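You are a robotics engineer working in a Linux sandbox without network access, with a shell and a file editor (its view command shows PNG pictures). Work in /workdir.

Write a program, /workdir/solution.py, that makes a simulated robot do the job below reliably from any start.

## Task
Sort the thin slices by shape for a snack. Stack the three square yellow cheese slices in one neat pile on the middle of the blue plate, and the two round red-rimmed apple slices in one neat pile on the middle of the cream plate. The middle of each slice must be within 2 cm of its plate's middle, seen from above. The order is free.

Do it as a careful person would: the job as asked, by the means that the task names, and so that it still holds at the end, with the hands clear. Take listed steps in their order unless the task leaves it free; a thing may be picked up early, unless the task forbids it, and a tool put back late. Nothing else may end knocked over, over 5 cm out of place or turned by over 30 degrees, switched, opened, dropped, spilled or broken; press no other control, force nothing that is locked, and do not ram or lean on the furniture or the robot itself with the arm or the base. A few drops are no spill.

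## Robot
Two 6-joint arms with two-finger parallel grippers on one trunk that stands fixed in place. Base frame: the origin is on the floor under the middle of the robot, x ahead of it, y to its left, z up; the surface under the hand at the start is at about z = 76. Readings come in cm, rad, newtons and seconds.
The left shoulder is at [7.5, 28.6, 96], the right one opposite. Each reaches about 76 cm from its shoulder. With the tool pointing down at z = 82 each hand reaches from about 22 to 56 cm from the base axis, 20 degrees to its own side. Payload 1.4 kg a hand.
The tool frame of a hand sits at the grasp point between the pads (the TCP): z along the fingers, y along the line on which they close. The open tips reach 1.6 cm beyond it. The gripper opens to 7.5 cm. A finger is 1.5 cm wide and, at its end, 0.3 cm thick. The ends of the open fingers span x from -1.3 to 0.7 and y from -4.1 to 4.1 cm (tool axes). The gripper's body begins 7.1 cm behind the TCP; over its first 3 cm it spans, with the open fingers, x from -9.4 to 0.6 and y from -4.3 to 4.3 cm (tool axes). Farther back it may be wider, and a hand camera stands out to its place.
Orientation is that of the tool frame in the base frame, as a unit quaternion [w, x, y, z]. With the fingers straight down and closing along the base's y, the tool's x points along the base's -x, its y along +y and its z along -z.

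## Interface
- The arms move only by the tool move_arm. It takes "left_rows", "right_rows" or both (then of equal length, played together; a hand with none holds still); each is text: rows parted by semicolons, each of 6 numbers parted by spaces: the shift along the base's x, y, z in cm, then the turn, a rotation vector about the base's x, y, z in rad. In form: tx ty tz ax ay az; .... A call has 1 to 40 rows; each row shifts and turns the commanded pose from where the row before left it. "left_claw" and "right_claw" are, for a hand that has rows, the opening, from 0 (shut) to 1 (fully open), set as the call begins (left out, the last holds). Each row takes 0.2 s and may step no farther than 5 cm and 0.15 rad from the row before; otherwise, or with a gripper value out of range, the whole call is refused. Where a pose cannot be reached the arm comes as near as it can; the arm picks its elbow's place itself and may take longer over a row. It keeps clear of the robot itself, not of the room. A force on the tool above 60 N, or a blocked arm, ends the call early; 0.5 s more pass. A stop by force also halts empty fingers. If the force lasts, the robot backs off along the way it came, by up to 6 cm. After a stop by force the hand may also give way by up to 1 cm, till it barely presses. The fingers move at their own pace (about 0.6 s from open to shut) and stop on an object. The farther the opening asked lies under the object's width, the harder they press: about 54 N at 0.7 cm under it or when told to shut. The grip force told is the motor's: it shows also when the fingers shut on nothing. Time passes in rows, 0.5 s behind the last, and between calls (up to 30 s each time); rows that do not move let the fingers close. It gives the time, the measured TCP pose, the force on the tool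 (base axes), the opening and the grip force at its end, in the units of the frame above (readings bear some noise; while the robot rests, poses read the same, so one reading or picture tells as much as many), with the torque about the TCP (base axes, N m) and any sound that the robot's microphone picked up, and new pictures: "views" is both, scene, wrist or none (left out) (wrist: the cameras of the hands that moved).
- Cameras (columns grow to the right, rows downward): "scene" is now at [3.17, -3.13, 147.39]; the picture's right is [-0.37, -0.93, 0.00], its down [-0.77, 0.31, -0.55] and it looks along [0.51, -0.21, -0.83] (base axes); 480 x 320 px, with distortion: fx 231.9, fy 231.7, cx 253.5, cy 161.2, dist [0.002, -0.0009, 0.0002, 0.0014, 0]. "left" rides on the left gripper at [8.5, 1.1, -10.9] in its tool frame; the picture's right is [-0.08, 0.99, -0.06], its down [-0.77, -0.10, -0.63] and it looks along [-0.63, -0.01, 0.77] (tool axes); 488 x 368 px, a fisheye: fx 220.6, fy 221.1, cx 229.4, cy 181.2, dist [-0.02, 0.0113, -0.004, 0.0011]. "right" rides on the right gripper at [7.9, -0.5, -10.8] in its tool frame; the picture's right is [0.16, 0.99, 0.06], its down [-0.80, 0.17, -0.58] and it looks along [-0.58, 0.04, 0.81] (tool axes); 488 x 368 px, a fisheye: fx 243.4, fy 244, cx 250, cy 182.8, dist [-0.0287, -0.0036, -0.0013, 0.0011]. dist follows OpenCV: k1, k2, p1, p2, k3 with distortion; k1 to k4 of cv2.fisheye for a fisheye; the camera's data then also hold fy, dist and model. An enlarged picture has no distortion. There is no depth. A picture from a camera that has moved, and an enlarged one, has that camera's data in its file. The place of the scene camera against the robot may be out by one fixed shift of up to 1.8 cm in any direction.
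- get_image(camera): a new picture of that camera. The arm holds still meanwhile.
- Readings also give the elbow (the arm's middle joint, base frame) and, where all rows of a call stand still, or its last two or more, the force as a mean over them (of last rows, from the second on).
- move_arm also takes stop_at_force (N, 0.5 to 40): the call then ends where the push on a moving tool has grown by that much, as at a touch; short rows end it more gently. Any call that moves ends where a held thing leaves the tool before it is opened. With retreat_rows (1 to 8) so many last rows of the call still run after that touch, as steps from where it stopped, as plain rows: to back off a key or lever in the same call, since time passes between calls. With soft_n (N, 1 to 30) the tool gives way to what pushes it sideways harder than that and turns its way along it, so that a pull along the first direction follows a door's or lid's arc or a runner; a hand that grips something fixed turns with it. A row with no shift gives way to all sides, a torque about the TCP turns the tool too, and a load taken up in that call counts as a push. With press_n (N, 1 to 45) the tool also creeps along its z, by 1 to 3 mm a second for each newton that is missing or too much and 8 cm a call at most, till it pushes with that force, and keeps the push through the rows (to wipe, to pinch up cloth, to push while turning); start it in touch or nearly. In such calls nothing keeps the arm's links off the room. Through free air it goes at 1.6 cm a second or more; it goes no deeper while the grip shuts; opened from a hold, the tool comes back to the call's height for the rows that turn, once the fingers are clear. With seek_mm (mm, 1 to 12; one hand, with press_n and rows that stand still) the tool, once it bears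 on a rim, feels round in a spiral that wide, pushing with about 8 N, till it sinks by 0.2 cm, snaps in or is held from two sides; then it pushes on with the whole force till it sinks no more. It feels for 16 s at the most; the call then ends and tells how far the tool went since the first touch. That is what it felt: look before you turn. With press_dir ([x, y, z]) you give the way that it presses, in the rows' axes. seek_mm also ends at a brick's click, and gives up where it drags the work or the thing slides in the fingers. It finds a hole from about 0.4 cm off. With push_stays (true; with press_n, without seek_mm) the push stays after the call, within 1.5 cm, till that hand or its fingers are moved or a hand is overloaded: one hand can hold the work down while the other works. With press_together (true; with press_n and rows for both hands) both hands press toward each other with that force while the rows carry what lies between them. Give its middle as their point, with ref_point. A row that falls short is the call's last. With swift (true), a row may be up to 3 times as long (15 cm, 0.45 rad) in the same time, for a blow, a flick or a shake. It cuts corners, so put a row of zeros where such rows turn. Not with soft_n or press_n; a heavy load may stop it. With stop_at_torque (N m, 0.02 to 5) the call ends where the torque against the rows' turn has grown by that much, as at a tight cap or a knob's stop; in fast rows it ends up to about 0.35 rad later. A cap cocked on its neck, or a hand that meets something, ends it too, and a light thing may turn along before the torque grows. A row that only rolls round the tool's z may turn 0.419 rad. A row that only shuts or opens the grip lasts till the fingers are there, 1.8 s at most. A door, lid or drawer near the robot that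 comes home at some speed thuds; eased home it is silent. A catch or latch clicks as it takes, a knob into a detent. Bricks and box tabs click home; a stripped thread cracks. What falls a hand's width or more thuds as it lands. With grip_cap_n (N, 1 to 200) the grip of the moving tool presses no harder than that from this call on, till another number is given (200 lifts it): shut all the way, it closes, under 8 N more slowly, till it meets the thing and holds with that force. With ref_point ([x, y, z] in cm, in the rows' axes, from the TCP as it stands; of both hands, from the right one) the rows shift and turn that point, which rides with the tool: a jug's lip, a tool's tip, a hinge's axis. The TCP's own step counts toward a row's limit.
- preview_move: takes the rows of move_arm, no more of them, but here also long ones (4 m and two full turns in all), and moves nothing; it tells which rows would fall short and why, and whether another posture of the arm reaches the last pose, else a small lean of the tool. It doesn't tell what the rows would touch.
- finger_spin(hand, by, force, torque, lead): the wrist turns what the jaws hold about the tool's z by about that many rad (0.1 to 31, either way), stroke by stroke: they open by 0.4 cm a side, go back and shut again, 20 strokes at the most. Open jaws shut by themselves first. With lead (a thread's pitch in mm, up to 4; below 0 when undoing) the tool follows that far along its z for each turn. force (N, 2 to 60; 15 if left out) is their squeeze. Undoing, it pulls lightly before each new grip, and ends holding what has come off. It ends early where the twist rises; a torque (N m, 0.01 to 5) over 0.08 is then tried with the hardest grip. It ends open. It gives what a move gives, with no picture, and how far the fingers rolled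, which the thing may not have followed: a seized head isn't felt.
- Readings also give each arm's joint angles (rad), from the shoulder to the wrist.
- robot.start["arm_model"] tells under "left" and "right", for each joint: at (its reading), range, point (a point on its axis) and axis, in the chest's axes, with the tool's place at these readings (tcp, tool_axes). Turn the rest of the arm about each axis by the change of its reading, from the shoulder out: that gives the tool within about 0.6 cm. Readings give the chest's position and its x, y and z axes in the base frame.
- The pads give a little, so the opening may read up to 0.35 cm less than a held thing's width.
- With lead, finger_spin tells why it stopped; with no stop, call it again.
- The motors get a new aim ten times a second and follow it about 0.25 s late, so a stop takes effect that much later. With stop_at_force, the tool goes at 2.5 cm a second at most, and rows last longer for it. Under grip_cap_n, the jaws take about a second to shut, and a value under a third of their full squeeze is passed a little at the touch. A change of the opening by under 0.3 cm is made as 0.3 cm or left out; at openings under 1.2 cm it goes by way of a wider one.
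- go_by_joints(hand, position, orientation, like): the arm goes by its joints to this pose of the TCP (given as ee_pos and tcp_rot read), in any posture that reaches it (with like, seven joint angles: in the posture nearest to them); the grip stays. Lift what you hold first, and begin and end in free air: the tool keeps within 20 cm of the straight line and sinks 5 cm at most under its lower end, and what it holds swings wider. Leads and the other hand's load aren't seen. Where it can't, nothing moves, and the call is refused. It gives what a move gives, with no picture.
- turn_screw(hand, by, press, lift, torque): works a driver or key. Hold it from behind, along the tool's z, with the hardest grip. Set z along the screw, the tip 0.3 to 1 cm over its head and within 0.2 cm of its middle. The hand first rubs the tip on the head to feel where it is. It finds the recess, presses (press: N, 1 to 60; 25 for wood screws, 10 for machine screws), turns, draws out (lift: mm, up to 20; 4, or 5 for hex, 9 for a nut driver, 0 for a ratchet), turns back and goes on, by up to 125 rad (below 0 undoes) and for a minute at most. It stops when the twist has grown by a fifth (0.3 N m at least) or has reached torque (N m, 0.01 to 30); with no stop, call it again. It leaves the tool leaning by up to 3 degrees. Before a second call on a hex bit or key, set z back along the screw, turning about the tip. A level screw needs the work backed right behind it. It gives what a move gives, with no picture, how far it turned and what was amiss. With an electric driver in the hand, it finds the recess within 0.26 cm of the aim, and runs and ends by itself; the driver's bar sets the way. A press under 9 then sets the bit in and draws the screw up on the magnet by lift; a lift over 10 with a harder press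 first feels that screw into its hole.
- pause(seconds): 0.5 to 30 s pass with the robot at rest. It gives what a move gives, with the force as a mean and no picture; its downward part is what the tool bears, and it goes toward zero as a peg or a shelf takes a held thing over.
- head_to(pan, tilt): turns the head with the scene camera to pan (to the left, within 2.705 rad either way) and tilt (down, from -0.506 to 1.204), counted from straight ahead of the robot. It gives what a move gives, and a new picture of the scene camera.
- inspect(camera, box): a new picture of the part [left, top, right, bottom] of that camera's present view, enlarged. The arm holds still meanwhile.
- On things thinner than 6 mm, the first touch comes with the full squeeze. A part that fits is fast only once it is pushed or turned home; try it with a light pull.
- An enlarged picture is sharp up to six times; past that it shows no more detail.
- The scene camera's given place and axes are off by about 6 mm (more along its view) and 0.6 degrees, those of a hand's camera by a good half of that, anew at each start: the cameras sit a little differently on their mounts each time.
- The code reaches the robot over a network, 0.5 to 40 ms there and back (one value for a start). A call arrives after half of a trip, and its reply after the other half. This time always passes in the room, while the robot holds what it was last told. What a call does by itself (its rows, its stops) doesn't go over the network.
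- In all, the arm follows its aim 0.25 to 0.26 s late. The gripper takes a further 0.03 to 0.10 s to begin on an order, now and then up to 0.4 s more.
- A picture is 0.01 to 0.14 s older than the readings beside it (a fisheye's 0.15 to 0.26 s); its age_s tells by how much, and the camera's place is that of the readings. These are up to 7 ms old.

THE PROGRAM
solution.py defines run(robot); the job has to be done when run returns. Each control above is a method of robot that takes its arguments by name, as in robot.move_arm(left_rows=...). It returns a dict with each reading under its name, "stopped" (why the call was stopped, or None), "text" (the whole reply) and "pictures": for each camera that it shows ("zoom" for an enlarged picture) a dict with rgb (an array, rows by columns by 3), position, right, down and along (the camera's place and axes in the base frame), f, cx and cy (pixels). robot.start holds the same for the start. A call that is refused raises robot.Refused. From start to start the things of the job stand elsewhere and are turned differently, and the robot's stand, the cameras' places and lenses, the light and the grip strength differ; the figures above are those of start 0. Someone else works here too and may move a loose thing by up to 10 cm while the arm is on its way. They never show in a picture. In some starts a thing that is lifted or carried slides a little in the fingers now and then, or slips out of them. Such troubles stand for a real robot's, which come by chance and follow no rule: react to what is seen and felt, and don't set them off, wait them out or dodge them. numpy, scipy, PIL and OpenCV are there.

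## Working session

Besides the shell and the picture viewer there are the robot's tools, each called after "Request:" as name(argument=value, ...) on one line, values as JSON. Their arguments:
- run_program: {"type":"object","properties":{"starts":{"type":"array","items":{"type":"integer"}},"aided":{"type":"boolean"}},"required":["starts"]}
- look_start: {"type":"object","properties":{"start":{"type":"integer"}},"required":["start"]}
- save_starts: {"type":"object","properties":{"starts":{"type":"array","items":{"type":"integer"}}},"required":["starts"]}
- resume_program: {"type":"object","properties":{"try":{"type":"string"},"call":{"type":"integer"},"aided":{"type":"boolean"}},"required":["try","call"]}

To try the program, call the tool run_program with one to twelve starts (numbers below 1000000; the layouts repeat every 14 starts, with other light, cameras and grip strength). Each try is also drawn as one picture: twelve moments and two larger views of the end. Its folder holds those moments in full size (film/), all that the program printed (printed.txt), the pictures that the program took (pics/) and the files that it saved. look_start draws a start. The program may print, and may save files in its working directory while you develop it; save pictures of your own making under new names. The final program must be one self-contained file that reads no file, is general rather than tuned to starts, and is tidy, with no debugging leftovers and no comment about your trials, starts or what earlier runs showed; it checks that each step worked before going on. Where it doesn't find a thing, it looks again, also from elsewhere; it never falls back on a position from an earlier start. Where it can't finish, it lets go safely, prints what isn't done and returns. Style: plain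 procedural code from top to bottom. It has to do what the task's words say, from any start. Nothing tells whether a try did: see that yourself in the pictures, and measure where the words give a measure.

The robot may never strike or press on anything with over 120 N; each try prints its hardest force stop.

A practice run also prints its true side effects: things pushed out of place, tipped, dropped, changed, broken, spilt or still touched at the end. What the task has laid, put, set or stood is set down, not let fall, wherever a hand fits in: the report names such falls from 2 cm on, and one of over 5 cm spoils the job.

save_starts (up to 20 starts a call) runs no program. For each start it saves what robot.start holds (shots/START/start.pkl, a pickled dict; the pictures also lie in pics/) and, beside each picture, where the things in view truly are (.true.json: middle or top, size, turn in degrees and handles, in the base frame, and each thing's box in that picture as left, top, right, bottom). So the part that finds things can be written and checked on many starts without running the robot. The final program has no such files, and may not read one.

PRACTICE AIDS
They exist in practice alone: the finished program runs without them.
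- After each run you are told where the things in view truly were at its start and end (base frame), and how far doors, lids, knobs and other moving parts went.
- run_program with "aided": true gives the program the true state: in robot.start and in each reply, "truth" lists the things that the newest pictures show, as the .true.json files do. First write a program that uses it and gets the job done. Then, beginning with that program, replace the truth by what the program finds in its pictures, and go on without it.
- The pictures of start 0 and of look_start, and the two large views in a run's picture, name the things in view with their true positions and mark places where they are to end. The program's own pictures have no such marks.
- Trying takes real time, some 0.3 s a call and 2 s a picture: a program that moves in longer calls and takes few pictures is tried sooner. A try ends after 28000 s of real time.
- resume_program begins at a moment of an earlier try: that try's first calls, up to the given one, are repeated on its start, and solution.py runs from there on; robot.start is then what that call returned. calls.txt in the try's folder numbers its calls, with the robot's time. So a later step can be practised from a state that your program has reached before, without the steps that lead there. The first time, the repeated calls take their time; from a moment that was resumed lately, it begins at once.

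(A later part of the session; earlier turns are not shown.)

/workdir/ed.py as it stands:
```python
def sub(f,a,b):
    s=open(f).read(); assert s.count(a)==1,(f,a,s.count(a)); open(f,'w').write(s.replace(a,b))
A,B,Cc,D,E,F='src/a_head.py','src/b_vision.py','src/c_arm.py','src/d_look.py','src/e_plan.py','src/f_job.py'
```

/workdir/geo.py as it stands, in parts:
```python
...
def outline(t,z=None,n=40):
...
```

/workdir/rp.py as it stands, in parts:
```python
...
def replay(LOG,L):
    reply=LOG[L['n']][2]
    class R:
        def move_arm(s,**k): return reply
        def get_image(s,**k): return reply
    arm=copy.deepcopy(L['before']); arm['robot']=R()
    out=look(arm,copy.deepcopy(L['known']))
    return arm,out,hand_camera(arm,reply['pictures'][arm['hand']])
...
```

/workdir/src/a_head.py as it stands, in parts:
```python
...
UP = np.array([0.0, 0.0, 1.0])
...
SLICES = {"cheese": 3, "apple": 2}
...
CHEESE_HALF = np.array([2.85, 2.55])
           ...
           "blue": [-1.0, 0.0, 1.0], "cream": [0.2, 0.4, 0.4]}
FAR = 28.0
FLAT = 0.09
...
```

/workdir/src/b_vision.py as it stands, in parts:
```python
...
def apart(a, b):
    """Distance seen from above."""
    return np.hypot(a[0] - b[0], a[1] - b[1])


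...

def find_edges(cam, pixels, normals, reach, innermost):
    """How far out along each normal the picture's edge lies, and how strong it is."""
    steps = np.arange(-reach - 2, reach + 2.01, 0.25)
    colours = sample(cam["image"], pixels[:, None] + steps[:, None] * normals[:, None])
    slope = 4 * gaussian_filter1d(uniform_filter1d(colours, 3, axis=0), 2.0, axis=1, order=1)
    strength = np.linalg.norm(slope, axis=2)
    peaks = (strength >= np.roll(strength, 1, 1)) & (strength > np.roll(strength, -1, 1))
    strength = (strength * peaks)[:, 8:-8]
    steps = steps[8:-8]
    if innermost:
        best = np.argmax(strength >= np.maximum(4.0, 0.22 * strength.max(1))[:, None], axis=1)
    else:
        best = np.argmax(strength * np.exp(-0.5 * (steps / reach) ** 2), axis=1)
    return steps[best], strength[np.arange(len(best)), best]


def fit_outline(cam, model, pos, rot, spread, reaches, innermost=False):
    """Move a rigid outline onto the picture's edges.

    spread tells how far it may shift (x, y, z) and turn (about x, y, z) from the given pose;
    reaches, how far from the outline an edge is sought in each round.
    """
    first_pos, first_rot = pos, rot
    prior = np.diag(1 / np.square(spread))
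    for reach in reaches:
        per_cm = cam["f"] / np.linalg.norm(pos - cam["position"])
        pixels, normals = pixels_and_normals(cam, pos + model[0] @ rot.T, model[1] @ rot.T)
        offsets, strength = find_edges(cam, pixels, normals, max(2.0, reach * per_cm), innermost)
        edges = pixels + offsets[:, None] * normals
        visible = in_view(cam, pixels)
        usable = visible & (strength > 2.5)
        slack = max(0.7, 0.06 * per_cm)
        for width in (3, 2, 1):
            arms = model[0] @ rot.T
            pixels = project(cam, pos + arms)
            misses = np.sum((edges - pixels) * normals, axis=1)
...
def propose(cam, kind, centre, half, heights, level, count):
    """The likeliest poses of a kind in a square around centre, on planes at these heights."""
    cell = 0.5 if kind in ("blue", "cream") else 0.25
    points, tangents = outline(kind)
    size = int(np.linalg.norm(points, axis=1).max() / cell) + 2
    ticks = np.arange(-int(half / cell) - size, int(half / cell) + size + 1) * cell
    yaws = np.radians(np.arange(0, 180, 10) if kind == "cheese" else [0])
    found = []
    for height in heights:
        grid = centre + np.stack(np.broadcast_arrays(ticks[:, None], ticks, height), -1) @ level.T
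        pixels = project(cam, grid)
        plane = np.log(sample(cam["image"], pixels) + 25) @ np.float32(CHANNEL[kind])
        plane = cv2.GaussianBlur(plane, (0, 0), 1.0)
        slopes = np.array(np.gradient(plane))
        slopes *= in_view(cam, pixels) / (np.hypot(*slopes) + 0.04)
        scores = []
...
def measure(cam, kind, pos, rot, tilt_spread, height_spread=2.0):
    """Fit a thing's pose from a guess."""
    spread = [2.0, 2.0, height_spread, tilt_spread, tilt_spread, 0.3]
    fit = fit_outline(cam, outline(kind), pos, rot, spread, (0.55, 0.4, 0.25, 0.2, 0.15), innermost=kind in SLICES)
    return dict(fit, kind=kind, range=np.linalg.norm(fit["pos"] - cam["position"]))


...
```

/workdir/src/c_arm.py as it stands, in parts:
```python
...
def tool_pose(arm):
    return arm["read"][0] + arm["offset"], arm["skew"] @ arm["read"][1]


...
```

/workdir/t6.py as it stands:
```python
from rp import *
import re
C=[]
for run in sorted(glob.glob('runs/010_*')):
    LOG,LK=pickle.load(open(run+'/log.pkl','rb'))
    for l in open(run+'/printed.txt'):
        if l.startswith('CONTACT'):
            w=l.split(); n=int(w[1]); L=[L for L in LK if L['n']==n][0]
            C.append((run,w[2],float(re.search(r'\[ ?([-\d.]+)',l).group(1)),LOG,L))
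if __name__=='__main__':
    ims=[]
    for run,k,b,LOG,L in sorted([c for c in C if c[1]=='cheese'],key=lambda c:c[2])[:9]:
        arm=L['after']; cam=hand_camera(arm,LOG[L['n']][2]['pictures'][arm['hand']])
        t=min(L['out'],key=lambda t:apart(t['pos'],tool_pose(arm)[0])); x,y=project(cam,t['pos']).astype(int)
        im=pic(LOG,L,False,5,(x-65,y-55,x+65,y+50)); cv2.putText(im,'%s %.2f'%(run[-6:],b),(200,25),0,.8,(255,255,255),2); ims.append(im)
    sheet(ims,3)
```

View /workdir/o.png

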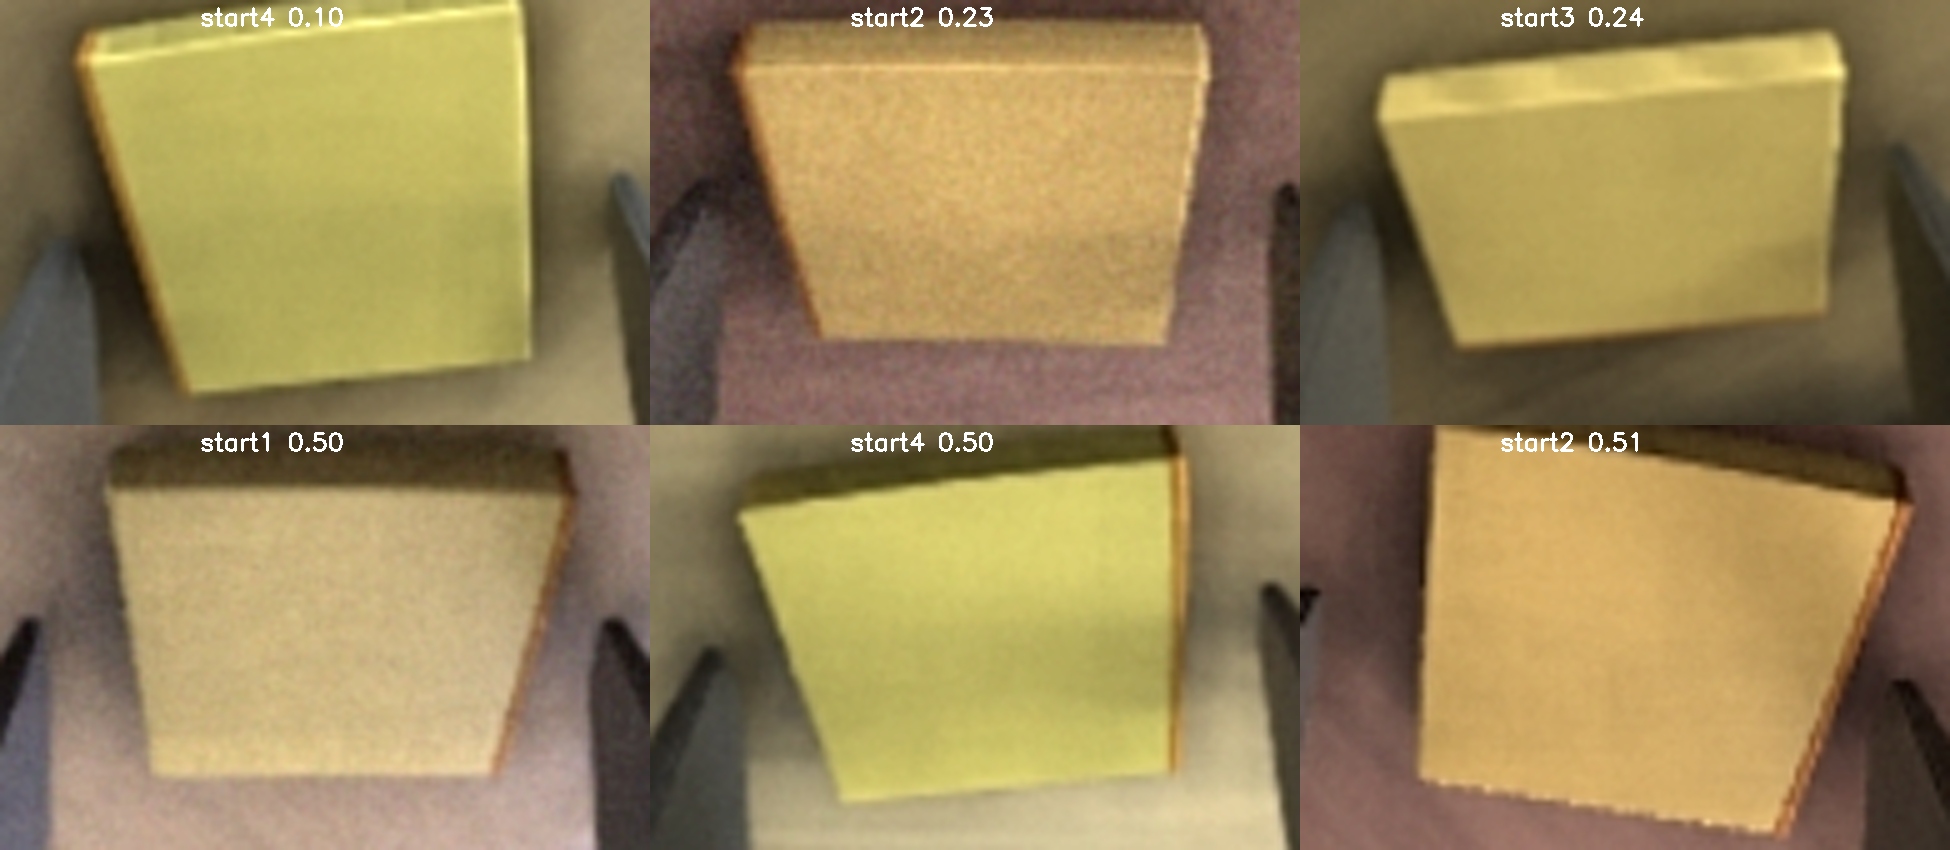

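```bash
cd /workdir && cp -r src old/src_v2 && python - <<'EOF'
from ed import *
sub(B,'''def find_edges(cam, pixels, normals, reach, innermost):
    """How far out along each normal the picture's edge lies, and how strong it is."""''','''def find_edges(cam, pixels, normals, reach, inner):
    """How far out along each normal the picture's edge lies, and how strong it is.

    inner tells for each whether the innermost or the outermost edge is meant; None, the strongest.
    """''')
sub(B,'''    if innermost:
        best = np.argmax(strength >= np.maximum(4.0, 0.22 * strength.max(1))[:, None], axis=1)
    else:
        best = np.argmax(strength * np.exp(-0.5 * (steps / reach) ** 2), axis=1)
''','''    if inner is None:
        best = np.argmax(strength * np.exp(-0.5 * (steps / reach) ** 2), axis=1)
    else:
        clear = strength >= np.maximum(4.0, np.where(inner, 0.22, OUTER) * strength.max(1))[:, None]
        best = np.where(inner, np.argmax(clear, axis=1), -1 - np.argmax(clear[:, ::-1], axis=1))
''')
sub(B,"def fit_outline(cam, model, pos, rot, spread, reaches, innermost=False):","def fit_outline(cam, model, pos, rot, spread, reaches, inner=None):")
sub(B,"max(2.0, reach * per_cm), innermost)","max(2.0, reach * per_cm), inner)")
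sub(B,'''    fit = fit_outline(cam, outline(kind), pos, rot, spread, (0.55, 0.4, 0.25, 0.2, 0.15), innermost=kind in SLICES)
''','''    points, tangents = outline(kind)
    side_shows = np.sum(((cam["position"] - pos) @ rot - points) * np.cross(tangents, UP), axis=1) > SHOW
    inner = side_shows | (kind == "apple") if kind in SLICES else None
    fit = fit_outline(cam, (points, tangents), pos, rot, spread, (0.55, 0.4, 0.25, 0.2, LAST), inner)
''')
sub(A,"FAR = 28.0","OUTER=.4;SHOW=2;LAST=.15\nFAR = 28.0")
EOF
cat > t8.py <<'EOF'
from t6 import *
import lib
G=lib.__dict__
def ev(**k):
    G.update(k); v=[]
    for run,kind,b,LOG,L in C:
        if kind!='cheese': continue
        L['before'].update(looked_from=None)
        arm,out,cam=replay(LOG,L); pos,rot=tool_pose(arm)
        t=min([t for t in out if t['kind']==kind],key=lambda t:apart(t['pos'],pos))
        tips=pos+np.array([[.68,3.9,1.67],[.68,-3.9,1.67]])@rot.T
        v.append((tips[:,2].min()-(t['pos'][2]-.8),t['support']))
    v=np.array(v); print(k,'mean %.2f sd %.2f'%(v[:,0].mean(),v[:,0].std()),v[:,0],v[:,1])
H=np.array([2.88,2.58])
ev(CHEESE_HALF=H,SHOW=-99)
for o in (.25,.4,.6,.99):
    for l in (.15,.22): ev(SHOW=2,OUTER=o,LAST=l)
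EOF
python t8.py
```

```text
{'CHEESE_HALF': array([2.88, 2.58]), 'SHOW': -99} mean 0.14 sd 0.14 [ 0.15  0.29  0.05  0.3   0.01  0.04  0.14  0.3  -0.12  0.25] [0.89 1.   0.97 1.   0.98 0.98 0.88 0.97 0.97 0.91]
{'SHOW': 2, 'OUTER': 0.25, 'LAST': 0.15} mean -0.02 sd 0.11 [-0.05  0.29  0.02 -0.07  0.01  0.03 -0.06 -0.14 -0.11 -0.06] [1.   0.95 0.95 1.   0.98 0.98 1.   0.92 0.98 0.78]
{'SHOW': 2, 'OUTER': 0.25, 'LAST': 0.22} mean -0.02 sd 0.11 [-0.06  0.28  0.01 -0.07  0.01  0.04 -0.06 -0.13 -0.11 -0.07] [1.   0.91 0.91 1.   0.98 0.98 1.   0.97 0.95 0.78]
{'SHOW': 2, 'OUTER': 0.4, 'LAST': 0.15} mean -0.02 sd 0.12 [-0.06  0.3   0.03 -0.07  0.01  0.04 -0.06 -0.17 -0.11 -0.06] [1.   1.   0.97 1.   0.98 0.98 1.   1.   0.98 0.78]
{'SHOW': 2, 'OUTER': 0.4, 'LAST': 0.22} mean -0.02 sd 0.12 [-0.06  0.28  0.02 -0.07  0.01  0.04 -0.06 -0.16 -0.11 -0.06] [1.   1.   0.97 1.   0.98 0.98 1.   1.   0.98 0.75]
{'SHOW': 2, 'OUTER': 0.6, 'LAST': 0.15} mean 0.02 sd 0.14 [-0.06  0.3   0.02 -0.07  0.01  0.03 -0.06  0.29 -0.11 -0.11] [1.   1.   0.97 1.   0.98 0.98 1.   0.92 0.98 0.89]
{'SHOW': 2, 'OUTER': 0.6, 'LAST': 0.22} mean 0.02 sd 0.13 [-0.06  0.28  0.02 -0.07  0.01  0.04 -0.06  0.26 -0.11 -0.07] [1.   1.   0.97 1.   0.98 0.98 1.   0.91 0.98 0.8 ]
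{'SHOW': 2, 'OUTER': 0.99, 'LAST': 0.15} mean 0.10 sd 0.16 [-0.06  0.3   0.02  0.3   0.01  0.04 -0.05  0.3  -0.12  0.21] [1.   1.   0.97 1.   0.98 0.98 1.   1.   0.97 0.84]
{'SHOW': 2, 'OUTER': 0.99, 'LAST': 0.22} mean 0.09 sd 0.15 [-0.06  0.28  0.02  0.29  0.01  0.04 -0.05  0.29 -0.12  0.2 ] [1.   1.   0.97 0.97 0.98 0.98 1.   1.   0.97 0.8 ]
```

```bash
cd /workdir && ls && wc -l src/*.py && cat src/a_head.py src/b_vision.py
```

```text
base.py
calls.py
dev.py
ed.py
exp.py
feat.pkl
fing.py
fing2.py
geo.py
lib.py
m_scene.png
m_w.png
mont.py
o.png
o2.png
old
ov.py
pics
rp.py
runs
shots
show.py
solution.py
src
start0
summ.sh
t1.py
t10.py
t11.py
t2.py
t3.py
t4.py
t5.py
t6.py
t7.py
t8.py
t9.py
tplan.py
why.py
   63 src/a_head.py
  326 src/b_vision.py
  152 src/c_arm.py
  104 src/d_look.py
  189 src/e_plan.py
  280 src/f_job.py
 1114 total
"""Stack the cheese slices on the blue plate and the apple slices on the cream plate.

The head camera tells roughly where everything lies. The hand cameras, calibrated against
their own fingertips, then measure each slice and plate relative to the hand.

Lengths are in cm, in the base's axes but with the table at z = 0. The pose of a slice or
plate is that of the middle of its top face or rim.
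"""
import cv2
import numpy as np
from scipy.ndimage import gaussian_filter1d, maximum_filter, uniform_filter1d
from scipy.spatial.transform import Rotation

UP = np.array([0.0, 0.0, 1.0])
TABLE_GUESS = 76.0

SLICES = {"cheese": 3, "apple": 2}
PLATE_FOR = {"cheese": "blue", "apple": "cream"}
CHEESE_HALF = np.array([2.85, 2.55])
APPLE_RADIUS = 3.2
FLESH_RADIUS = 2.935
PLATE_RADIUS = 9.485
PLATE_FLOOR = 0.45
PLATE_PROFILE = [5.2, 6.9, PLATE_RADIUS], [PLATE_FLOOR, 1.7, 2.15]
HEIGHT = {"cheese": 0.8, "apple": 0.9, "blue": 1.83, "cream": 1.83}
PILE_TOP = 2.8
# Mixes of red, green and blue in which each kind stands out from what is around it.
CHANNEL = {"cheese": [0.5, 0.9, -0.6], "apple": [-0.3, 1.2, 0.1],
           "blue": [-1.0, 0.0, 1.0], "cream": [0.2, 0.4, 0.4]}
OUTER=.4;SHOW=2;LAST=.15
FAR = 28.0
FLAT = 0.09

# The gripper in tool axes, a finger's y counted from its pad outward: the finger's outline
# as the hand's camera sees it, and the corners of the parts that hide the table from it.
OPEN = 7.5
FINGER = np.array([[0.68, 1.36, -2.67], [0.68, 0.745, -1.19], [0.68, 0.26, 1.53],
                   [0.68, 0.0, 1.53], [-0.61, 0.0, 1.53], [-2.64, 0.0, -1.27]])
FINGER_ROOT = np.array([[0.68, 0.75, -1.2], [-2.64, 0.0, -1.27], [0.68, 0.0, -1.2], [0.68, 2.8, -5.6],
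                        [-6.5, 0.0, -6.5], [0.68, 0.0, -7.5], [0.68, 2.8, -7.5]])
PALM = np.array([[x, y, z] for x in (0.6, -9.4) for y in (-5, 5) for z in (-6.8, -12)])
TIPS = np.array([[0.68, 0.0, 1.67], [-0.61, 0.0, 1.67]])
LENS = np.array([8.5, 0.0, -10.9])
# The top front edge (x, z) of the robot's deck in the base frame, and the parts to keep off it.
DECK = np.array([16.4, 86.0])
BULK = np.array([LENS, LENS + [0, 0, 3], [0.6, 4.3, -7.1], [0.6, -4.3, -7.1], [-9.4, 4.3, -7.1], [-9.4, -4.3, -7.1]])

SIDE = {"left": 1, "right": -1}
JOINTS = [0, 1, 3, 4, 5, 6]
# How far each joint's aim has to lead it before it moves, and the error that is let stand.
PLAY = np.array([0.001, 0.008, 0.004, 0.002, 0.001, 0.001])
DEAD = np.array([0.0015, 0.0015, 0.0015, 0.002, 0.003, 0.005])

HEAD_VIEWS = [(0.0, 1.1), (0.45, 1.05), (-0.45, 1.05), (0.1, 0.85)]
HAND_VIEWS = [(26, 12), (26, -12), (34, 28), (34, -28), (46, 12), (46, -12)]
MIDDLE = np.array([34.0, 0.0, 0.0])
HOVER = 7.0
CARRY = 4.2
TIP_GAP = 0.2
PUT_GAP = 0.15
GRIP_N = 5
TIDY = 1.0
MOST_MOVES = 24


# ---------------------------------------------------------------- geometry

def turn(vector):
    return cv2.Rodrigues(np.asarray(vector, float))[0]


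def turn_vector(matrix):
    return Rotation.from_matrix(matrix).as_rotvec()


def yaw_of(rot):
    return np.arctan2(rot[1, 0], rot[0, 0])


def tilt_between(a, b):
    return np.arccos(np.clip(a[:, 2] @ b[:, 2], -1, 1))


def apart(a, b):
    """Distance seen from above."""
    return np.hypot(a[0] - b[0], a[1] - b[1])


def along_chain(corners, counts):
    """Evenly spread points on a chain of corners, and the chain's direction at each."""
    points, tangents = [], []
    for a, b, n in zip(corners[:-1], corners[1:], counts):
        points.append(a + (b - a) * ((np.arange(n) + 0.5) / n)[:, None])
        tangents.append(np.tile((b - a) / np.linalg.norm(b - a), (n, 1)))
    return np.vstack(points), np.vstack(tangents)


def outline(kind):
    """Points and directions round a thing's top, anticlockwise, in its own frame."""
    if kind == "cheese":
        signs = np.array([[1, 1], [-1, 1], [-1, -1], [1, -1], [1, 1]])
        return along_chain(np.c_[signs * CHEESE_HALF, np.zeros(5)], [16] * 4)
    radius, n = (FLESH_RADIUS, 64) if kind == "apple" else (PLATE_RADIUS, 128)
    a = np.arange(n) * 2 * np.pi / n
    return radius * np.c_[np.cos(a), np.sin(a), 0 * a], np.c_[-np.sin(a), np.cos(a), 0 * a]


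def finger_outline(width):
    corners = FINGER + [0, width / 2, 0]
    points, tangents = along_chain(corners, [6, 14, 3, 6, 14])
    return np.vstack([points, points * [1, -1, 1]]), np.vstack([tangents, tangents * [-1, 1, -1]])


# ---------------------------------------------------------------- seeing

def camera_of(picture):
    u, _, vt = np.linalg.svd(np.array([picture["right"], picture["down"], picture["along"]], float).T)
    cam = dict(picture, axes=u @ vt, position=np.array(picture["position"], float))
    cam["image"] = cv2.GaussianBlur(picture["rgb"].astype(np.float32), (0, 0), 0.6)
    cam["blocked"] = np.zeros(picture["rgb"].shape[:2], np.float32)
    return cam


def project(cam, points):
    x, y, z = np.moveaxis((points - cam["position"]) @ cam["axes"], -1, 0)
    k = cam.get("dist")
    if cam.get("model") == "fisheye":
        r = np.hypot(x, y) + 1e-9
        t = np.arctan2(r, z)
        scale = t * np.polyval([k[3], k[2], k[1], k[0], 1], t * t) / r
        a, b = x * scale, y * scale
    else:
        a, b = x / np.maximum(z, 0.1), y / np.maximum(z, 0.1)
        if k is not None:
            r2 = np.minimum(a * a + b * b, 3.0)
            scale = np.polyval([k[4], k[1], k[0], 1], r2)
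            a, b = (a * scale + 2 * k[2] * a * b + k[3] * (r2 + 2 * a * a),
                    b * scale + 2 * k[3] * a * b + k[2] * (r2 + 2 * b * b))
    return np.stack([cam["f"] * a + cam["cx"], cam.get("fy", cam["f"]) * b + cam["cy"]], -1)


def sample(image, pixels):
    pixels = pixels.astype(np.float32).reshape(len(pixels), -1, 2)
    return cv2.remap(image, pixels, None, cv2.INTER_LINEAR, borderMode=cv2.BORDER_REPLICATE)


def in_view(cam, pixels):
    rows, columns = cam["blocked"].shape
    inside = np.all((pixels > 3) & (pixels < [columns - 4, rows - 4]), axis=-1)
    if cam.get("model") == "fisheye":
        inside &= np.hypot(pixels[..., 0] - cam["cx"], pixels[..., 1] - cam["cy"]) < 0.93 * cam["f"]
    return inside & (sample(cam["blocked"], pixels).reshape(inside.shape) == 0)


def block(cam, points):
    """Mark the part of the picture that a body with these corners hides."""
    hull = cv2.convexHull(np.round(project(cam, points)).astype(np.int32))
    cv2.fillConvexPoly(cam["blocked"], hull, 1.0)
    cv2.polylines(cam["blocked"], [hull], True, 1.0, 7)


def pixels_and_normals(cam, points, tangents):
    pixels = project(cam, points)
    ahead = project(cam, points + 0.01 * tangents) - pixels
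    ahead /= np.linalg.norm(ahead, axis=1)[:, None] + 1e-12
    return pixels, np.c_[-ahead[:, 1], ahead[:, 0]]


def find_edges(cam, pixels, normals, reach, inner):
    """How far out along each normal the picture's edge lies, and how strong it is.

    inner tells for each whether the innermost or the outermost edge is meant; None, the strongest.
    """
    steps = np.arange(-reach - 2, reach + 2.01, 0.25)
    colours = sample(cam["image"], pixels[:, None] + steps[:, None] * normals[:, None])
    slope = 4 * gaussian_filter1d(uniform_filter1d(colours, 3, axis=0), 2.0, axis=1, order=1)
    strength = np.linalg.norm(slope, axis=2)
    peaks = (strength >= np.roll(strength, 1, 1)) & (strength > np.roll(strength, -1, 1))
    strength = (strength * peaks)[:, 8:-8]
    steps = steps[8:-8]
    if inner is None:
        best = np.argmax(strength * np.exp(-0.5 * (steps / reach) ** 2), axis=1)
    else:
        clear = strength >= np.maximum(4.0, np.where(inner, 0.22, OUTER) * strength.max(1))[:, None]
        best = np.where(inner, np.argmax(clear, axis=1), -1 - np.argmax(clear[:, ::-1], axis=1))
    return steps[best], strength[np.arange(len(best)), best]


def fit_outline(cam, model, pos, rot, spread, reaches, inner=None):
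    """Move a rigid outline onto the picture's edges.

    spread tells how far it may shift (x, y, z) and turn (about x, y, z) from the given pose;
    reaches, how far from the outline an edge is sought in each round.
    """
    first_pos, first_rot = pos, rot
    prior = np.diag(1 / np.square(spread))
    for reach in reaches:
        per_cm = cam["f"] / np.linalg.norm(pos - cam["position"])
        pixels, normals = pixels_and_normals(cam, pos + model[0] @ rot.T, model[1] @ rot.T)
        offsets, strength = find_edges(cam, pixels, normals, max(2.0, reach * per_cm), inner)
        edges = pixels + offsets[:, None] * normals
        visible = in_view(cam, pixels)
        usable = visible & (strength > 2.5)
        slack = max(0.7, 0.06 * per_cm)
        for width in (3, 2, 1):
            arms = model[0] @ rot.T
            pixels = project(cam, pos + arms)
            misses = np.sum((edges - pixels) * normals, axis=1)
            by_shift = np.stack([np.sum((project(cam, pos + arms + 0.01 * axis) - pixels) * normals, axis=1)
                                 for axis in np.eye(3)], axis=1) / 0.01
            jacobian = np.hstack([by_shift, np.cross(arms, by_shift)])
            scale = max(slack, width * reach * per_cm / 5)
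            weights = usable / (1 + (misses / scale) ** 2) ** 2 / (3 * slack) ** 2
            strayed = np.r_[pos - first_pos, turn_vector(rot @ first_rot.T)]
            step = np.linalg.solve(jacobian.T * weights @ jacobian + prior,
                                   jacobian.T @ (weights * misses) - prior @ strayed)
            pos, rot = pos + step[:3], turn(step[3:]) @ rot
    agreement = usable / (1 + (misses / slack) ** 2)
    return {"pos": pos, "rot": rot, "seen": visible.mean(),
            "support": np.sum(agreement > 0.3) / max(visible.sum(), 1),
            "merit": (agreement.sum() - strayed @ prior @ strayed) / max(visible.sum(), 1)}


def propose(cam, kind, centre, half, heights, level, count):
    """The likeliest poses of a kind in a square around centre, on planes at these heights."""
    cell = 0.5 if kind in ("blue", "cream") else 0.25
    points, tangents = outline(kind)
    size = int(np.linalg.norm(points, axis=1).max() / cell) + 2
    ticks = np.arange(-int(half / cell) - size, int(half / cell) + size + 1) * cell
    yaws = np.radians(np.arange(0, 180, 10) if kind == "cheese" else [0])
    found = []
    for height in heights:
        grid = centre + np.stack(np.broadcast_arrays(ticks[:, None], ticks, height), -1) @ level.T
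        pixels = project(cam, grid)
        plane = np.log(sample(cam["image"], pixels) + 25) @ np.float32(CHANNEL[kind])
        plane = cv2.GaussianBlur(plane, (0, 0), 1.0)
        slopes = np.array(np.gradient(plane))
        slopes *= in_view(cam, pixels) / (np.hypot(*slopes) + 0.04)
        scores = []
        for yaw in yaws:
            rot = turn(yaw * UP)
            cells = tuple((np.round(points @ rot.T / cell)[:, :2].astype(int) + size).T)
            inward = np.cross(UP, tangents @ rot.T)
            score = 0
            for axis in (0, 1):
                kernel = np.zeros((2 * size + 1,) * 2, np.float32)
                np.add.at(kernel, cells, inward[:, axis] / len(points))
                score = score + cv2.filter2D(slopes[axis], -1, kernel)
            scores.append(score[size:-size, size:-size])
        best = np.max(scores, axis=0)
        for i, j in np.argwhere((best == maximum_filter(best, size)) & (best > 0.1)):
            yaw = yaws[np.argmax([score[i, j] for score in scores])]
            found.append((best[i, j], grid[i + size, j + size], level @ turn(yaw * UP)))
    kept = []
    for _, pos, rot in sorted(found, key=lambda f: -f[0]):
        near = size * cell * 0.6 * cam["f"] / np.linalg.norm(pos - cam["position"])
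        if all(np.linalg.norm(project(cam, pos) - project(cam, other)) > near * 0.6 for other, _ in kept):
            kept.append((pos, rot))
        if len(kept) == count:
            break
    return kept


def measure(cam, kind, pos, rot, tilt_spread, height_spread=2.0):
    """Fit a thing's pose from a guess."""
    spread = [2.0, 2.0, height_spread, tilt_spread, tilt_spread, 0.3]
    points, tangents = outline(kind)
    side_shows = np.sum(((cam["position"] - pos) @ rot - points) * np.cross(tangents, UP), axis=1) > SHOW
    inner = side_shows | (kind == "apple") if kind in SLICES else None
    fit = fit_outline(cam, (points, tangents), pos, rot, spread, (0.55, 0.4, 0.25, 0.2, LAST), inner)
    return dict(fit, kind=kind, range=np.linalg.norm(fit["pos"] - cam["position"]))


def looks_right(cam, thing):
    """Whether a fitted outline has the edges and the colours of its kind."""
    kind = thing["kind"]
    if thing["seen"] < 0.45 or thing["support"] < (0.75 if kind in SLICES else 0.55):
        return False
    arms = outline(kind)[0] @ thing["rot"].T
    pixels = project(cam, thing["pos"] + arms[:, None] * np.c_[[0.5, 0.75, 0.85, 1.0, 1.04, 1.08, 1.15]])
    rings = np.log(sample(cam["image"], pixels) + 10)[in_view(cam, pixels).all(axis=1)]
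    if len(rings) < 16:
        return False
    inside = np.median(rings[:, 2], axis=0)
    contrast = inside - np.median(rings[:, 6], axis=0)
    yellow = (inside[0] + inside[1]) / 2 - inside[2]
    if kind not in SLICES:
        blue = contrast[2] - contrast[0] - 2 * yellow
        return blue > 0.55 if kind == "blue" else blue < 0.35 and contrast[1] > max(0.08, 1 - thing["support"])
    red_rim = np.median((rings[:, 3:6, 0] - rings[:, 3:6, 1]).max(axis=1)) - (inside[0] - inside[1])
    even = np.percentile(np.ptp(rings[:, :2] - inside, axis=2), 70) < 0.2
    if kind == "apple":
        return even and yellow > 0 and red_rim > max(0.06, 0.2 - yellow)
    return even and yellow > 0.28 and np.abs(contrast).max() > 0.1


def find(cam, centre, half, expected, tilt_spread):
    """The plates and slices in a square round centre, on a table that is about at z = 0."""
    above = cam["position"][2]
    fits = []
    for kind in HEIGHT:
        lowest = 1.06 * (above - HEIGHT[kind])
        highest = max(3.0, 0.96 * (above - (PILE_TOP if kind in SLICES else HEIGHT[kind])))
        heights = above - lowest / 1.08 ** np.arange(np.clip(np.log(lowest / highest) / 0.077 + 1, 1, 8))
        guesses = [(thing["pos"], thing["rot"]) for thing in expected
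                   if thing["kind"] == kind and in_view(cam, project(cam, thing["pos"][None]))[0]]
        guesses += propose(cam, kind, centre * [1, 1, 0], half, heights, np.eye(3), 6 if kind in SLICES else 3)
        if kind == "cheese":
            guesses += [(pos, rot @ turn(np.pi / 2 * UP)) for pos, rot in guesses]
        fits += [measure(cam, kind, pos, rot, tilt_spread) for pos, rot in guesses]
    things = []
    for thing in sorted(fits, key=lambda fit: -fit["merit"]):
        upright = thing["rot"][2, 2] > (0.8 if thing["kind"] in SLICES else 0.96)
        on_table = abs(thing["pos"][2] - 1.5) < 2.5 + 0.12 * thing["range"]
        if upright and on_table and looks_right(cam, thing) and not any(twins(cam, thing, t) for t in things):
            things.append(thing)
    return things


def twins(cam, thing, other):
    """Whether two fits in one picture stand for the same thing."""
    if thing["kind"] not in SLICES or other["kind"] not in SLICES:
        return thing["kind"] == other["kind"]
    gap = np.linalg.norm(project(cam, thing["pos"]) - project(cam, other["pos"]))
    return gap < 1.6 * cam["f"] / thing["range"]


def plate_under(thing, things):
    """The plate that a slice lies on or leans on, if any."""
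    for other in things:
        if other["kind"] not in SLICES and apart(thing["pos"], other["pos"]) < PLATE_RADIUS + 1.5:
            return other
    return None


def level(cam, things, known, pivot, tilt_spread, lift_spread):
    """Turn about pivot and lift the camera and its things till they rest on z = 0.

    Returns that turn and that lift.
    """
    rows, misses, spreads = list(np.eye(3)), [0, 0, 0], [tilt_spread, tilt_spread, lift_spread]
    for thing in things:
        if thing["kind"] in SLICES and (thing["seen"] < 0.8 or plate_under(thing, things + known)):
            continue
        x, y, _ = thing["pos"] - pivot
        rows += [[y, -x, 1], [0, 1, 0], [-1, 0, 0]]
        misses += [HEIGHT[thing["kind"]] - thing["pos"][2], -thing["rot"][0, 2], -thing["rot"][1, 2]]
        doubt = (1.0 if thing["kind"] in SLICES else 0.5) / (thing["seen"] * thing["support"]) ** 2
        spreads += [0.05 + 0.012 * doubt * (cam["position"][2] + 0.3 * thing["range"])]
        spreads += [0.0013 * doubt * thing["range"]] * 2
    rows, misses = np.array(rows) / np.c_[spreads], np.array(misses) / spreads
    weights = np.ones(len(rows))
    for _ in range(8):
        best = np.linalg.solve(rows.T * weights @ rows, rows.T @ (weights * misses))
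        weights[3:] = 1 / (1 + ((rows @ best - misses)[3:] / 1.5) ** 2)
    tilt, lift = turn([best[0], best[1], 0]), best[2] * UP
    cam["position"], cam["axes"] = pivot + lift + tilt @ (cam["position"] - pivot), tilt @ cam["axes"]
    for thing in things:
        thing["pos"], thing["rot"] = pivot + lift + tilt @ (thing["pos"] - pivot), tilt @ thing["rot"]
    return tilt, lift


def lay_flat(cam, things, known):
    """Take out small tilts, and the heights of far things, which one picture tells poorly."""
    for thing in things:
        far = thing["range"] > FAR or (thing["kind"] in SLICES and thing["seen"] < 0.8)
        if far or thing["kind"] not in SLICES or thing["rot"][2, 2] > np.cos(FLAT):
            thing["rot"] = turn(yaw_of(thing["rot"]) * UP)
        if far:
            piled = thing["kind"] in SLICES and plate_under(thing, things + known)
            height = 2.0 if piled else HEIGHT[thing["kind"]]
            ray = thing["pos"] - cam["position"]
            thing["pos"] = thing["pos"] + ray * (height - thing["pos"][2]) / ray[2]


def merge(cam, things, known):
    """The things just seen, and those known before that this picture says nothing against."""
    kept = []
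    for old in known:
        same = [thing for thing in things if thing["kind"] == old["kind"]]
        if old["kind"] in SLICES:
            shown = in_view(cam, project(cam, old["pos"] + outline(old["kind"])[0] @ old["rot"].T)).mean()
            missed = shown > 0.8 and np.linalg.norm(old["pos"] - cam["position"]) < 22
            gone = missed or any(apart(old["pos"], thing["pos"]) < 4.5 for thing in same)
        else:
            gone = bool(same)
        if not gone:
            kept.append(dict(old, fresh=False))
    return [dict(thing, fresh=True) for thing in things] + kept
```

```bash
cd /workdir && cat src/c_arm.py src/d_look.py
```

```text
# ---------------------------------------------------------------- the arms

def new_arm(robot, hand):
    """An arm's state. offset and skew lead from its readings to where the tool truly is."""
    arm = {"robot": robot, "hand": hand, "model": robot.start["arm_model"][hand],
           "chest": np.array(robot.start["chest position"], float),
           "offset": -TABLE_GUESS * UP, "skew": np.eye(3), "looked_from": None, "camera_shifts": [],
           "camera": None, "held": None, "failed": []}
    read(arm, robot.start)
    arm["aim"] = arm["read"]
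    return arm


def read(arm, reply):
    hand = arm["hand"]
    w, x, y, z = reply[hand + "_tcp_rot"]
    arm["read"] = np.array(reply[hand + "_ee_pos"], float), Rotation.from_quat([x, y, z, w]).as_matrix()
    arm["joints"] = np.array(reply[hand + "_joint angles"], float)[JOINTS]
    arm["width"] = reply[hand + "_width"]


def tool_pose(arm):
    return arm["read"][0] + arm["offset"], arm["skew"] @ arm["read"][1]


def as_read(arm, pose):
    return pose[0] - arm["offset"], arm["skew"].T @ pose[1]


def jacobian_of(arm):
    model = arm["model"]
    rot, shift, axes, points = np.eye(3), arm["chest"], [], []
    for j, angle in zip(JOINTS, arm["joints"]):
        axes.append(rot @ model["axis"][j])
        points.append(rot @ model["point"][j] + shift)
        rot = turn(axes[-1] * (angle - model["at"][j])) @ rot
        shift = points[-1] - rot @ model["point"][j]
    return np.vstack([np.cross(axes, arm["read"][0] - np.array(points)).T, np.array(axes).T])


def difference(pose, other):
    return np.r_[pose[0] - other[0], turn_vector(pose[1] @ other[1].T)]


def raised(pose, height):
    return pose[0] + height * UP, pose[1]


def tip_height(pose):
    return pose[0][2] + np.min(TIPS @ pose[1][2])


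def between(first, last, shares):
    step = difference(last, first)
    return [(first[0] + s * step[:3], turn(s * step[3:]) @ first[1]) for s in shares]


def tool_axes(heading, pitch):
    """Fingers down, leaning by pitch toward heading, and closing level across it."""
    return turn(heading * UP) @ turn([0, np.pi - pitch, 0])


def heading_of(rot):
    return np.arctan2(-rot[0, 1], rot[1, 1])


def rows_through(arm, aims):
    rows = [difference(b, a) for a, b in zip([arm["aim"]] + aims, aims)]
    return {arm["hand"] + "_rows": "; ".join(" ".join(f"{v:.5f}" for v in row) for row in rows)}


def reachable(arm, poses):
    """Whether the arm can follow these poses, also if they turn out a little lower and nearer the trunk."""
    nearer = [(pos - 1.5 * pos * [1, 1, 0] / np.hypot(*pos[:2]) - 0.7 * UP, rot) for pos, rot in poses[::-1]]
    reply = arm["robot"].preview_move(**rows_through(arm, [as_read(arm, pose) for pose in poses + nearer]))
    return "every row is in reach" in reply["text"]


def play_rows(arm, aims, **options):
    """Move the arm's aim through these poses; tells whether it went all the way."""
    reply = arm["robot"].move_arm(**rows_through(arm, aims), **options)
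    read(arm, reply)
    whole = not reply["stopped"] and "out of reach" not in reply["text"]
    arm["aim"] = aims[-1] if whole else arm["read"]
    return whole


def set_fingers(arm, opening):
    """Open the fingers, or shut them softly, and wait till they have come to rest."""
    play_rows(arm, [arm["aim"]], grip_cap_n=GRIP_N, **{arm["hand"] + "_claw": opening})
    for _ in range(6):
        before = arm["width"]
        play_rows(arm, [arm["aim"]])
        if abs(arm["width"] - before) < 0.04:
            break


def glide(arm, pose, pace=3.5):
    """Go straight to a pose, easing in and out."""
    aim = as_read(arm, pose)
    step = difference(aim, arm["aim"])
    n = int(np.ceil(1.6 * max(np.linalg.norm(step[:3]) / pace * 1.15, np.linalg.norm(step[3:]) / 0.14))) + 1
    aims = between(arm["aim"], aim, (1 - np.cos(np.pi * np.arange(1, n + 1) / n)) / 2)
    return all(play_rows(arm, aims[i:i + 40]) for i in range(0, n, 40))


def is_at(arm, pose, slack=1.0):
    """Whether the tool is at a pose; along its heading it may be off the most."""
    miss = difference(pose, tool_pose(arm))
    along = miss[:3] @ turn(heading_of(pose[1]) * UP)
    return np.all(np.abs(along) < slack * np.array([0.2, 0.12, 0.12])) and np.linalg.norm(miss[3:]) < slack * 0.02


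def settle(arm, pose, slack=1.0):
    """Come to a pose in short, slow moves, each joint's aim leading it by what its friction takes."""
    goal = as_read(arm, pose)
    for _ in range(7):
        if is_at(arm, pose, slack):
            break
        jacobian = jacobian_of(arm)
        wanted = np.linalg.solve(jacobian, difference(goal, arm["read"]))
        lead = np.linalg.solve(jacobian, difference(arm["aim"], arm["read"]))
        way = np.sign(wanted)
        lead = np.where(np.abs(wanted) > DEAD, 0.8 * wanted + way * np.clip(way * lead, PLAY, 0.03), lead)
        extra = jacobian @ (lead - wanted)
        aim = goal[0] + extra[:3], turn(extra[3:]) @ goal[1]
        step = difference(aim, arm["aim"])
        n = int(min(40, 2 + max(np.linalg.norm(step[:3]) / 0.4, np.linalg.norm(step[3:]) / 0.03)))
        if not play_rows(arm, between(arm["aim"], aim, np.arange(1, n + 1) / n)):
            return False
    return True


def rise(arm, height):
    """Take the fingertips straight up to this height, the first bit with care."""
    pose = tool_pose(arm)
    way = height - tip_height(pose)
    if way > 0.5:
        return settle(arm, raised(pose, min(way, 1.4)), 3.0) and glide(arm, raised(pose, way), 1.5)
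    return True


def park(arm):
    """Take the hand up and aside, out of the head camera's view of the table."""
    side = SIDE[arm["hand"]]
    aside = np.array([25.0, 45.0 * side, 22.0]), tool_axes(0.3 * side, 0.0)
    rise(arm, HOVER)
    if not glide(arm, aside):
        glide(arm, (np.array([38.0, 15.0 * side, 16.0]), tool_axes(-0.4 * side, 0.2)))
        glide(arm, aside)


# ---------------------------------------------------------------- looking

def survey(robot, arms, known, views):
    """Add what the head camera finds, zoomed in, from each of these pans and tilts."""
    for pan, tilt in views:
        wide = camera_of(robot.head_to(pan=pan, tilt=tilt)["pictures"]["scene"])
        half = wide["f"] * np.array([0.525, 0.35])
        box = np.round(np.r_[[wide["cx"], wide["cy"]] - half, [wide["cx"], wide["cy"]] + half])
        cam = camera_of(robot.inspect(camera="scene", box=box.astype(int).tolist())["pictures"]["zoom"])
        cam["position"] = cam["position"] - TABLE_GUESS * UP
        centre = cam["position"] - cam["axes"][:, 2] * cam["position"][2] / cam["axes"][2, 2]
        things = find(cam, centre, 42, [], 0.02)
        things = [thing for thing in things if abs(thing["pos"][2] - 1.5) < 6]
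        _, lift = level(cam, things, known, centre, 0.01, 2.0)
        lay_flat(cam, things, known)
        known = merge(cam, things, known)
        for arm in arms:
            if arm["looked_from"] is None and len(things) > 2:
                arm["offset"] = lift - TABLE_GUESS * UP
    return known


def calibrate(arm, picture):
    """Note how far off the open fingers show from where the camera's data put them."""
    cam, (pos, rot) = camera_of(picture), arm["read"]
    model = finger_outline(arm["width"])
    points = pos + model[0] @ rot.T
    normals = pixels_and_normals(cam, points, model[1] @ rot.T)[1]
    shifts = np.mgrid[-1:1:21j, -1:1:21j, -2.1:2.1:15j].reshape(3, -1).T @ cam["axes"].T
    pixels = project(cam, points + shifts[:, None])
    edges = np.linalg.norm(sample(cam["image"], pixels + normals) - sample(cam["image"], pixels - normals), axis=2)
    shift = shifts[np.argmax(np.sqrt(edges).mean(axis=1))]
    fit = fit_outline(cam, model, pos + shift, rot, [1, 1, 1, 0.001, 0.001, 0.001], (0.2, 0.12, 0.1))
    if fit["support"] > 0.75:
        arm["camera_shifts"].append((fit["pos"] - pos) @ rot)


def hand_camera(arm, picture):
    """The hand's camera where it truly is, with the gripper masked out."""
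    cam, (pos, rot) = camera_of(picture), tool_pose(arm)
    shift = np.median(arm["camera_shifts"] or [np.zeros(3)], axis=0)
    cam["position"] = pos + arm["skew"] @ (cam["position"] - arm["read"][0]) - rot @ shift
    cam["axes"] = arm["skew"] @ cam["axes"]
    for part in (FINGER[1:], FINGER_ROOT):
        for side in (1, -1):
            block(cam, pos + ((part + [0, arm["width"] / 2, 0]) * [1, side, 1]) @ rot.T)
    block(cam, pos + PALM @ rot.T)
    return cam


def in_hand(pose, thing):
    """A thing's pose in the frame of a tool at this pose."""
    return {"kind": thing["kind"], "pos": (thing["pos"] - pose[0]) @ pose[1], "rot": pose[1].T @ thing["rot"]}


def in_world(pose, held):
    return {"kind": held["kind"], "pos": pose[0] + pose[1] @ held["pos"], "rot": pose[1] @ held["rot"]}


def track_held(arm, cam):
    """Follow the slice as it slides in the fingers, and mask it out of the picture.

    The grip squeezes it out of shape, so only the change from one picture to the next counts.
    """
    pose, held = tool_pose(arm), arm["held"]
    kind, last = held["kind"], in_world(pose, held.get("shown", held))
    guesses = [(last["pos"], last["rot"])] + propose(cam, kind, last["pos"], 2.0, (-0.4, 0, 0.4), last["rot"], 2)
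    fits = [measure(cam, kind, *guess, 0.15, 0.5) for guess in guesses]
    fits = [fit for fit in fits if looks_right(cam, fit) and np.linalg.norm(fit["pos"] - last["pos"]) < 2.5
            and np.trace(fit["rot"].T @ last["rot"]) > 2.4]
    now = max(fits, key=lambda fit: fit["merit"], default=last)
    shown = in_hand(pose, now)
    if "shown" in held:
        change = shown["rot"] @ held["shown"]["rot"].T
        held.update(pos=shown["pos"] + change @ (held["pos"] - held["shown"]["pos"]), rot=change @ held["rot"])
    if fits:
        held["shown"] = shown
    top = 1.1 * outline(kind)[0]
    block(cam, now["pos"] + np.vstack([top, top - HEIGHT[kind] * UP]) @ now["rot"].T)


def look(arm, known):
    """Look with the hand's camera, correct where the tool is thought to be, and update the things."""
    reply = arm["robot"].move_arm(**rows_through(arm, [arm["aim"]]), views="wrist")
    read(arm, reply)
    picture = reply["pictures"][arm["hand"]]
    if arm["width"] > OPEN - 0.2 and len(arm["camera_shifts"]) < 5:
        calibrate(arm, picture)
    moved = np.linalg.norm(difference(arm["read"], arm["looked_from"]) * np.repeat([1, 20], 3)) \
        if arm["looked_from"] else np.inf
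    for _ in range(2):
        cam, pivot = hand_camera(arm, picture), tool_pose(arm)[0]
        if arm["held"]:
            track_held(arm, cam)
        things = find(cam, pivot, 22, known, 0.08)
        tilt, lift = level(cam, things, known, pivot, min(0.05, 0.015 + 0.003 * moved), min(2.0, 0.2 + 0.1 * moved))
        arm["skew"], arm["offset"] = tilt @ arm["skew"], arm["offset"] + lift
        if tilt[2, 2] > np.cos(0.035) and abs(lift[2]) < 0.6:
            break
    arm["camera"], arm["looked_from"] = cam, arm["read"] if things else arm["looked_from"]
    lay_flat(cam, things, known)
    return merge(cam, things, known)
```

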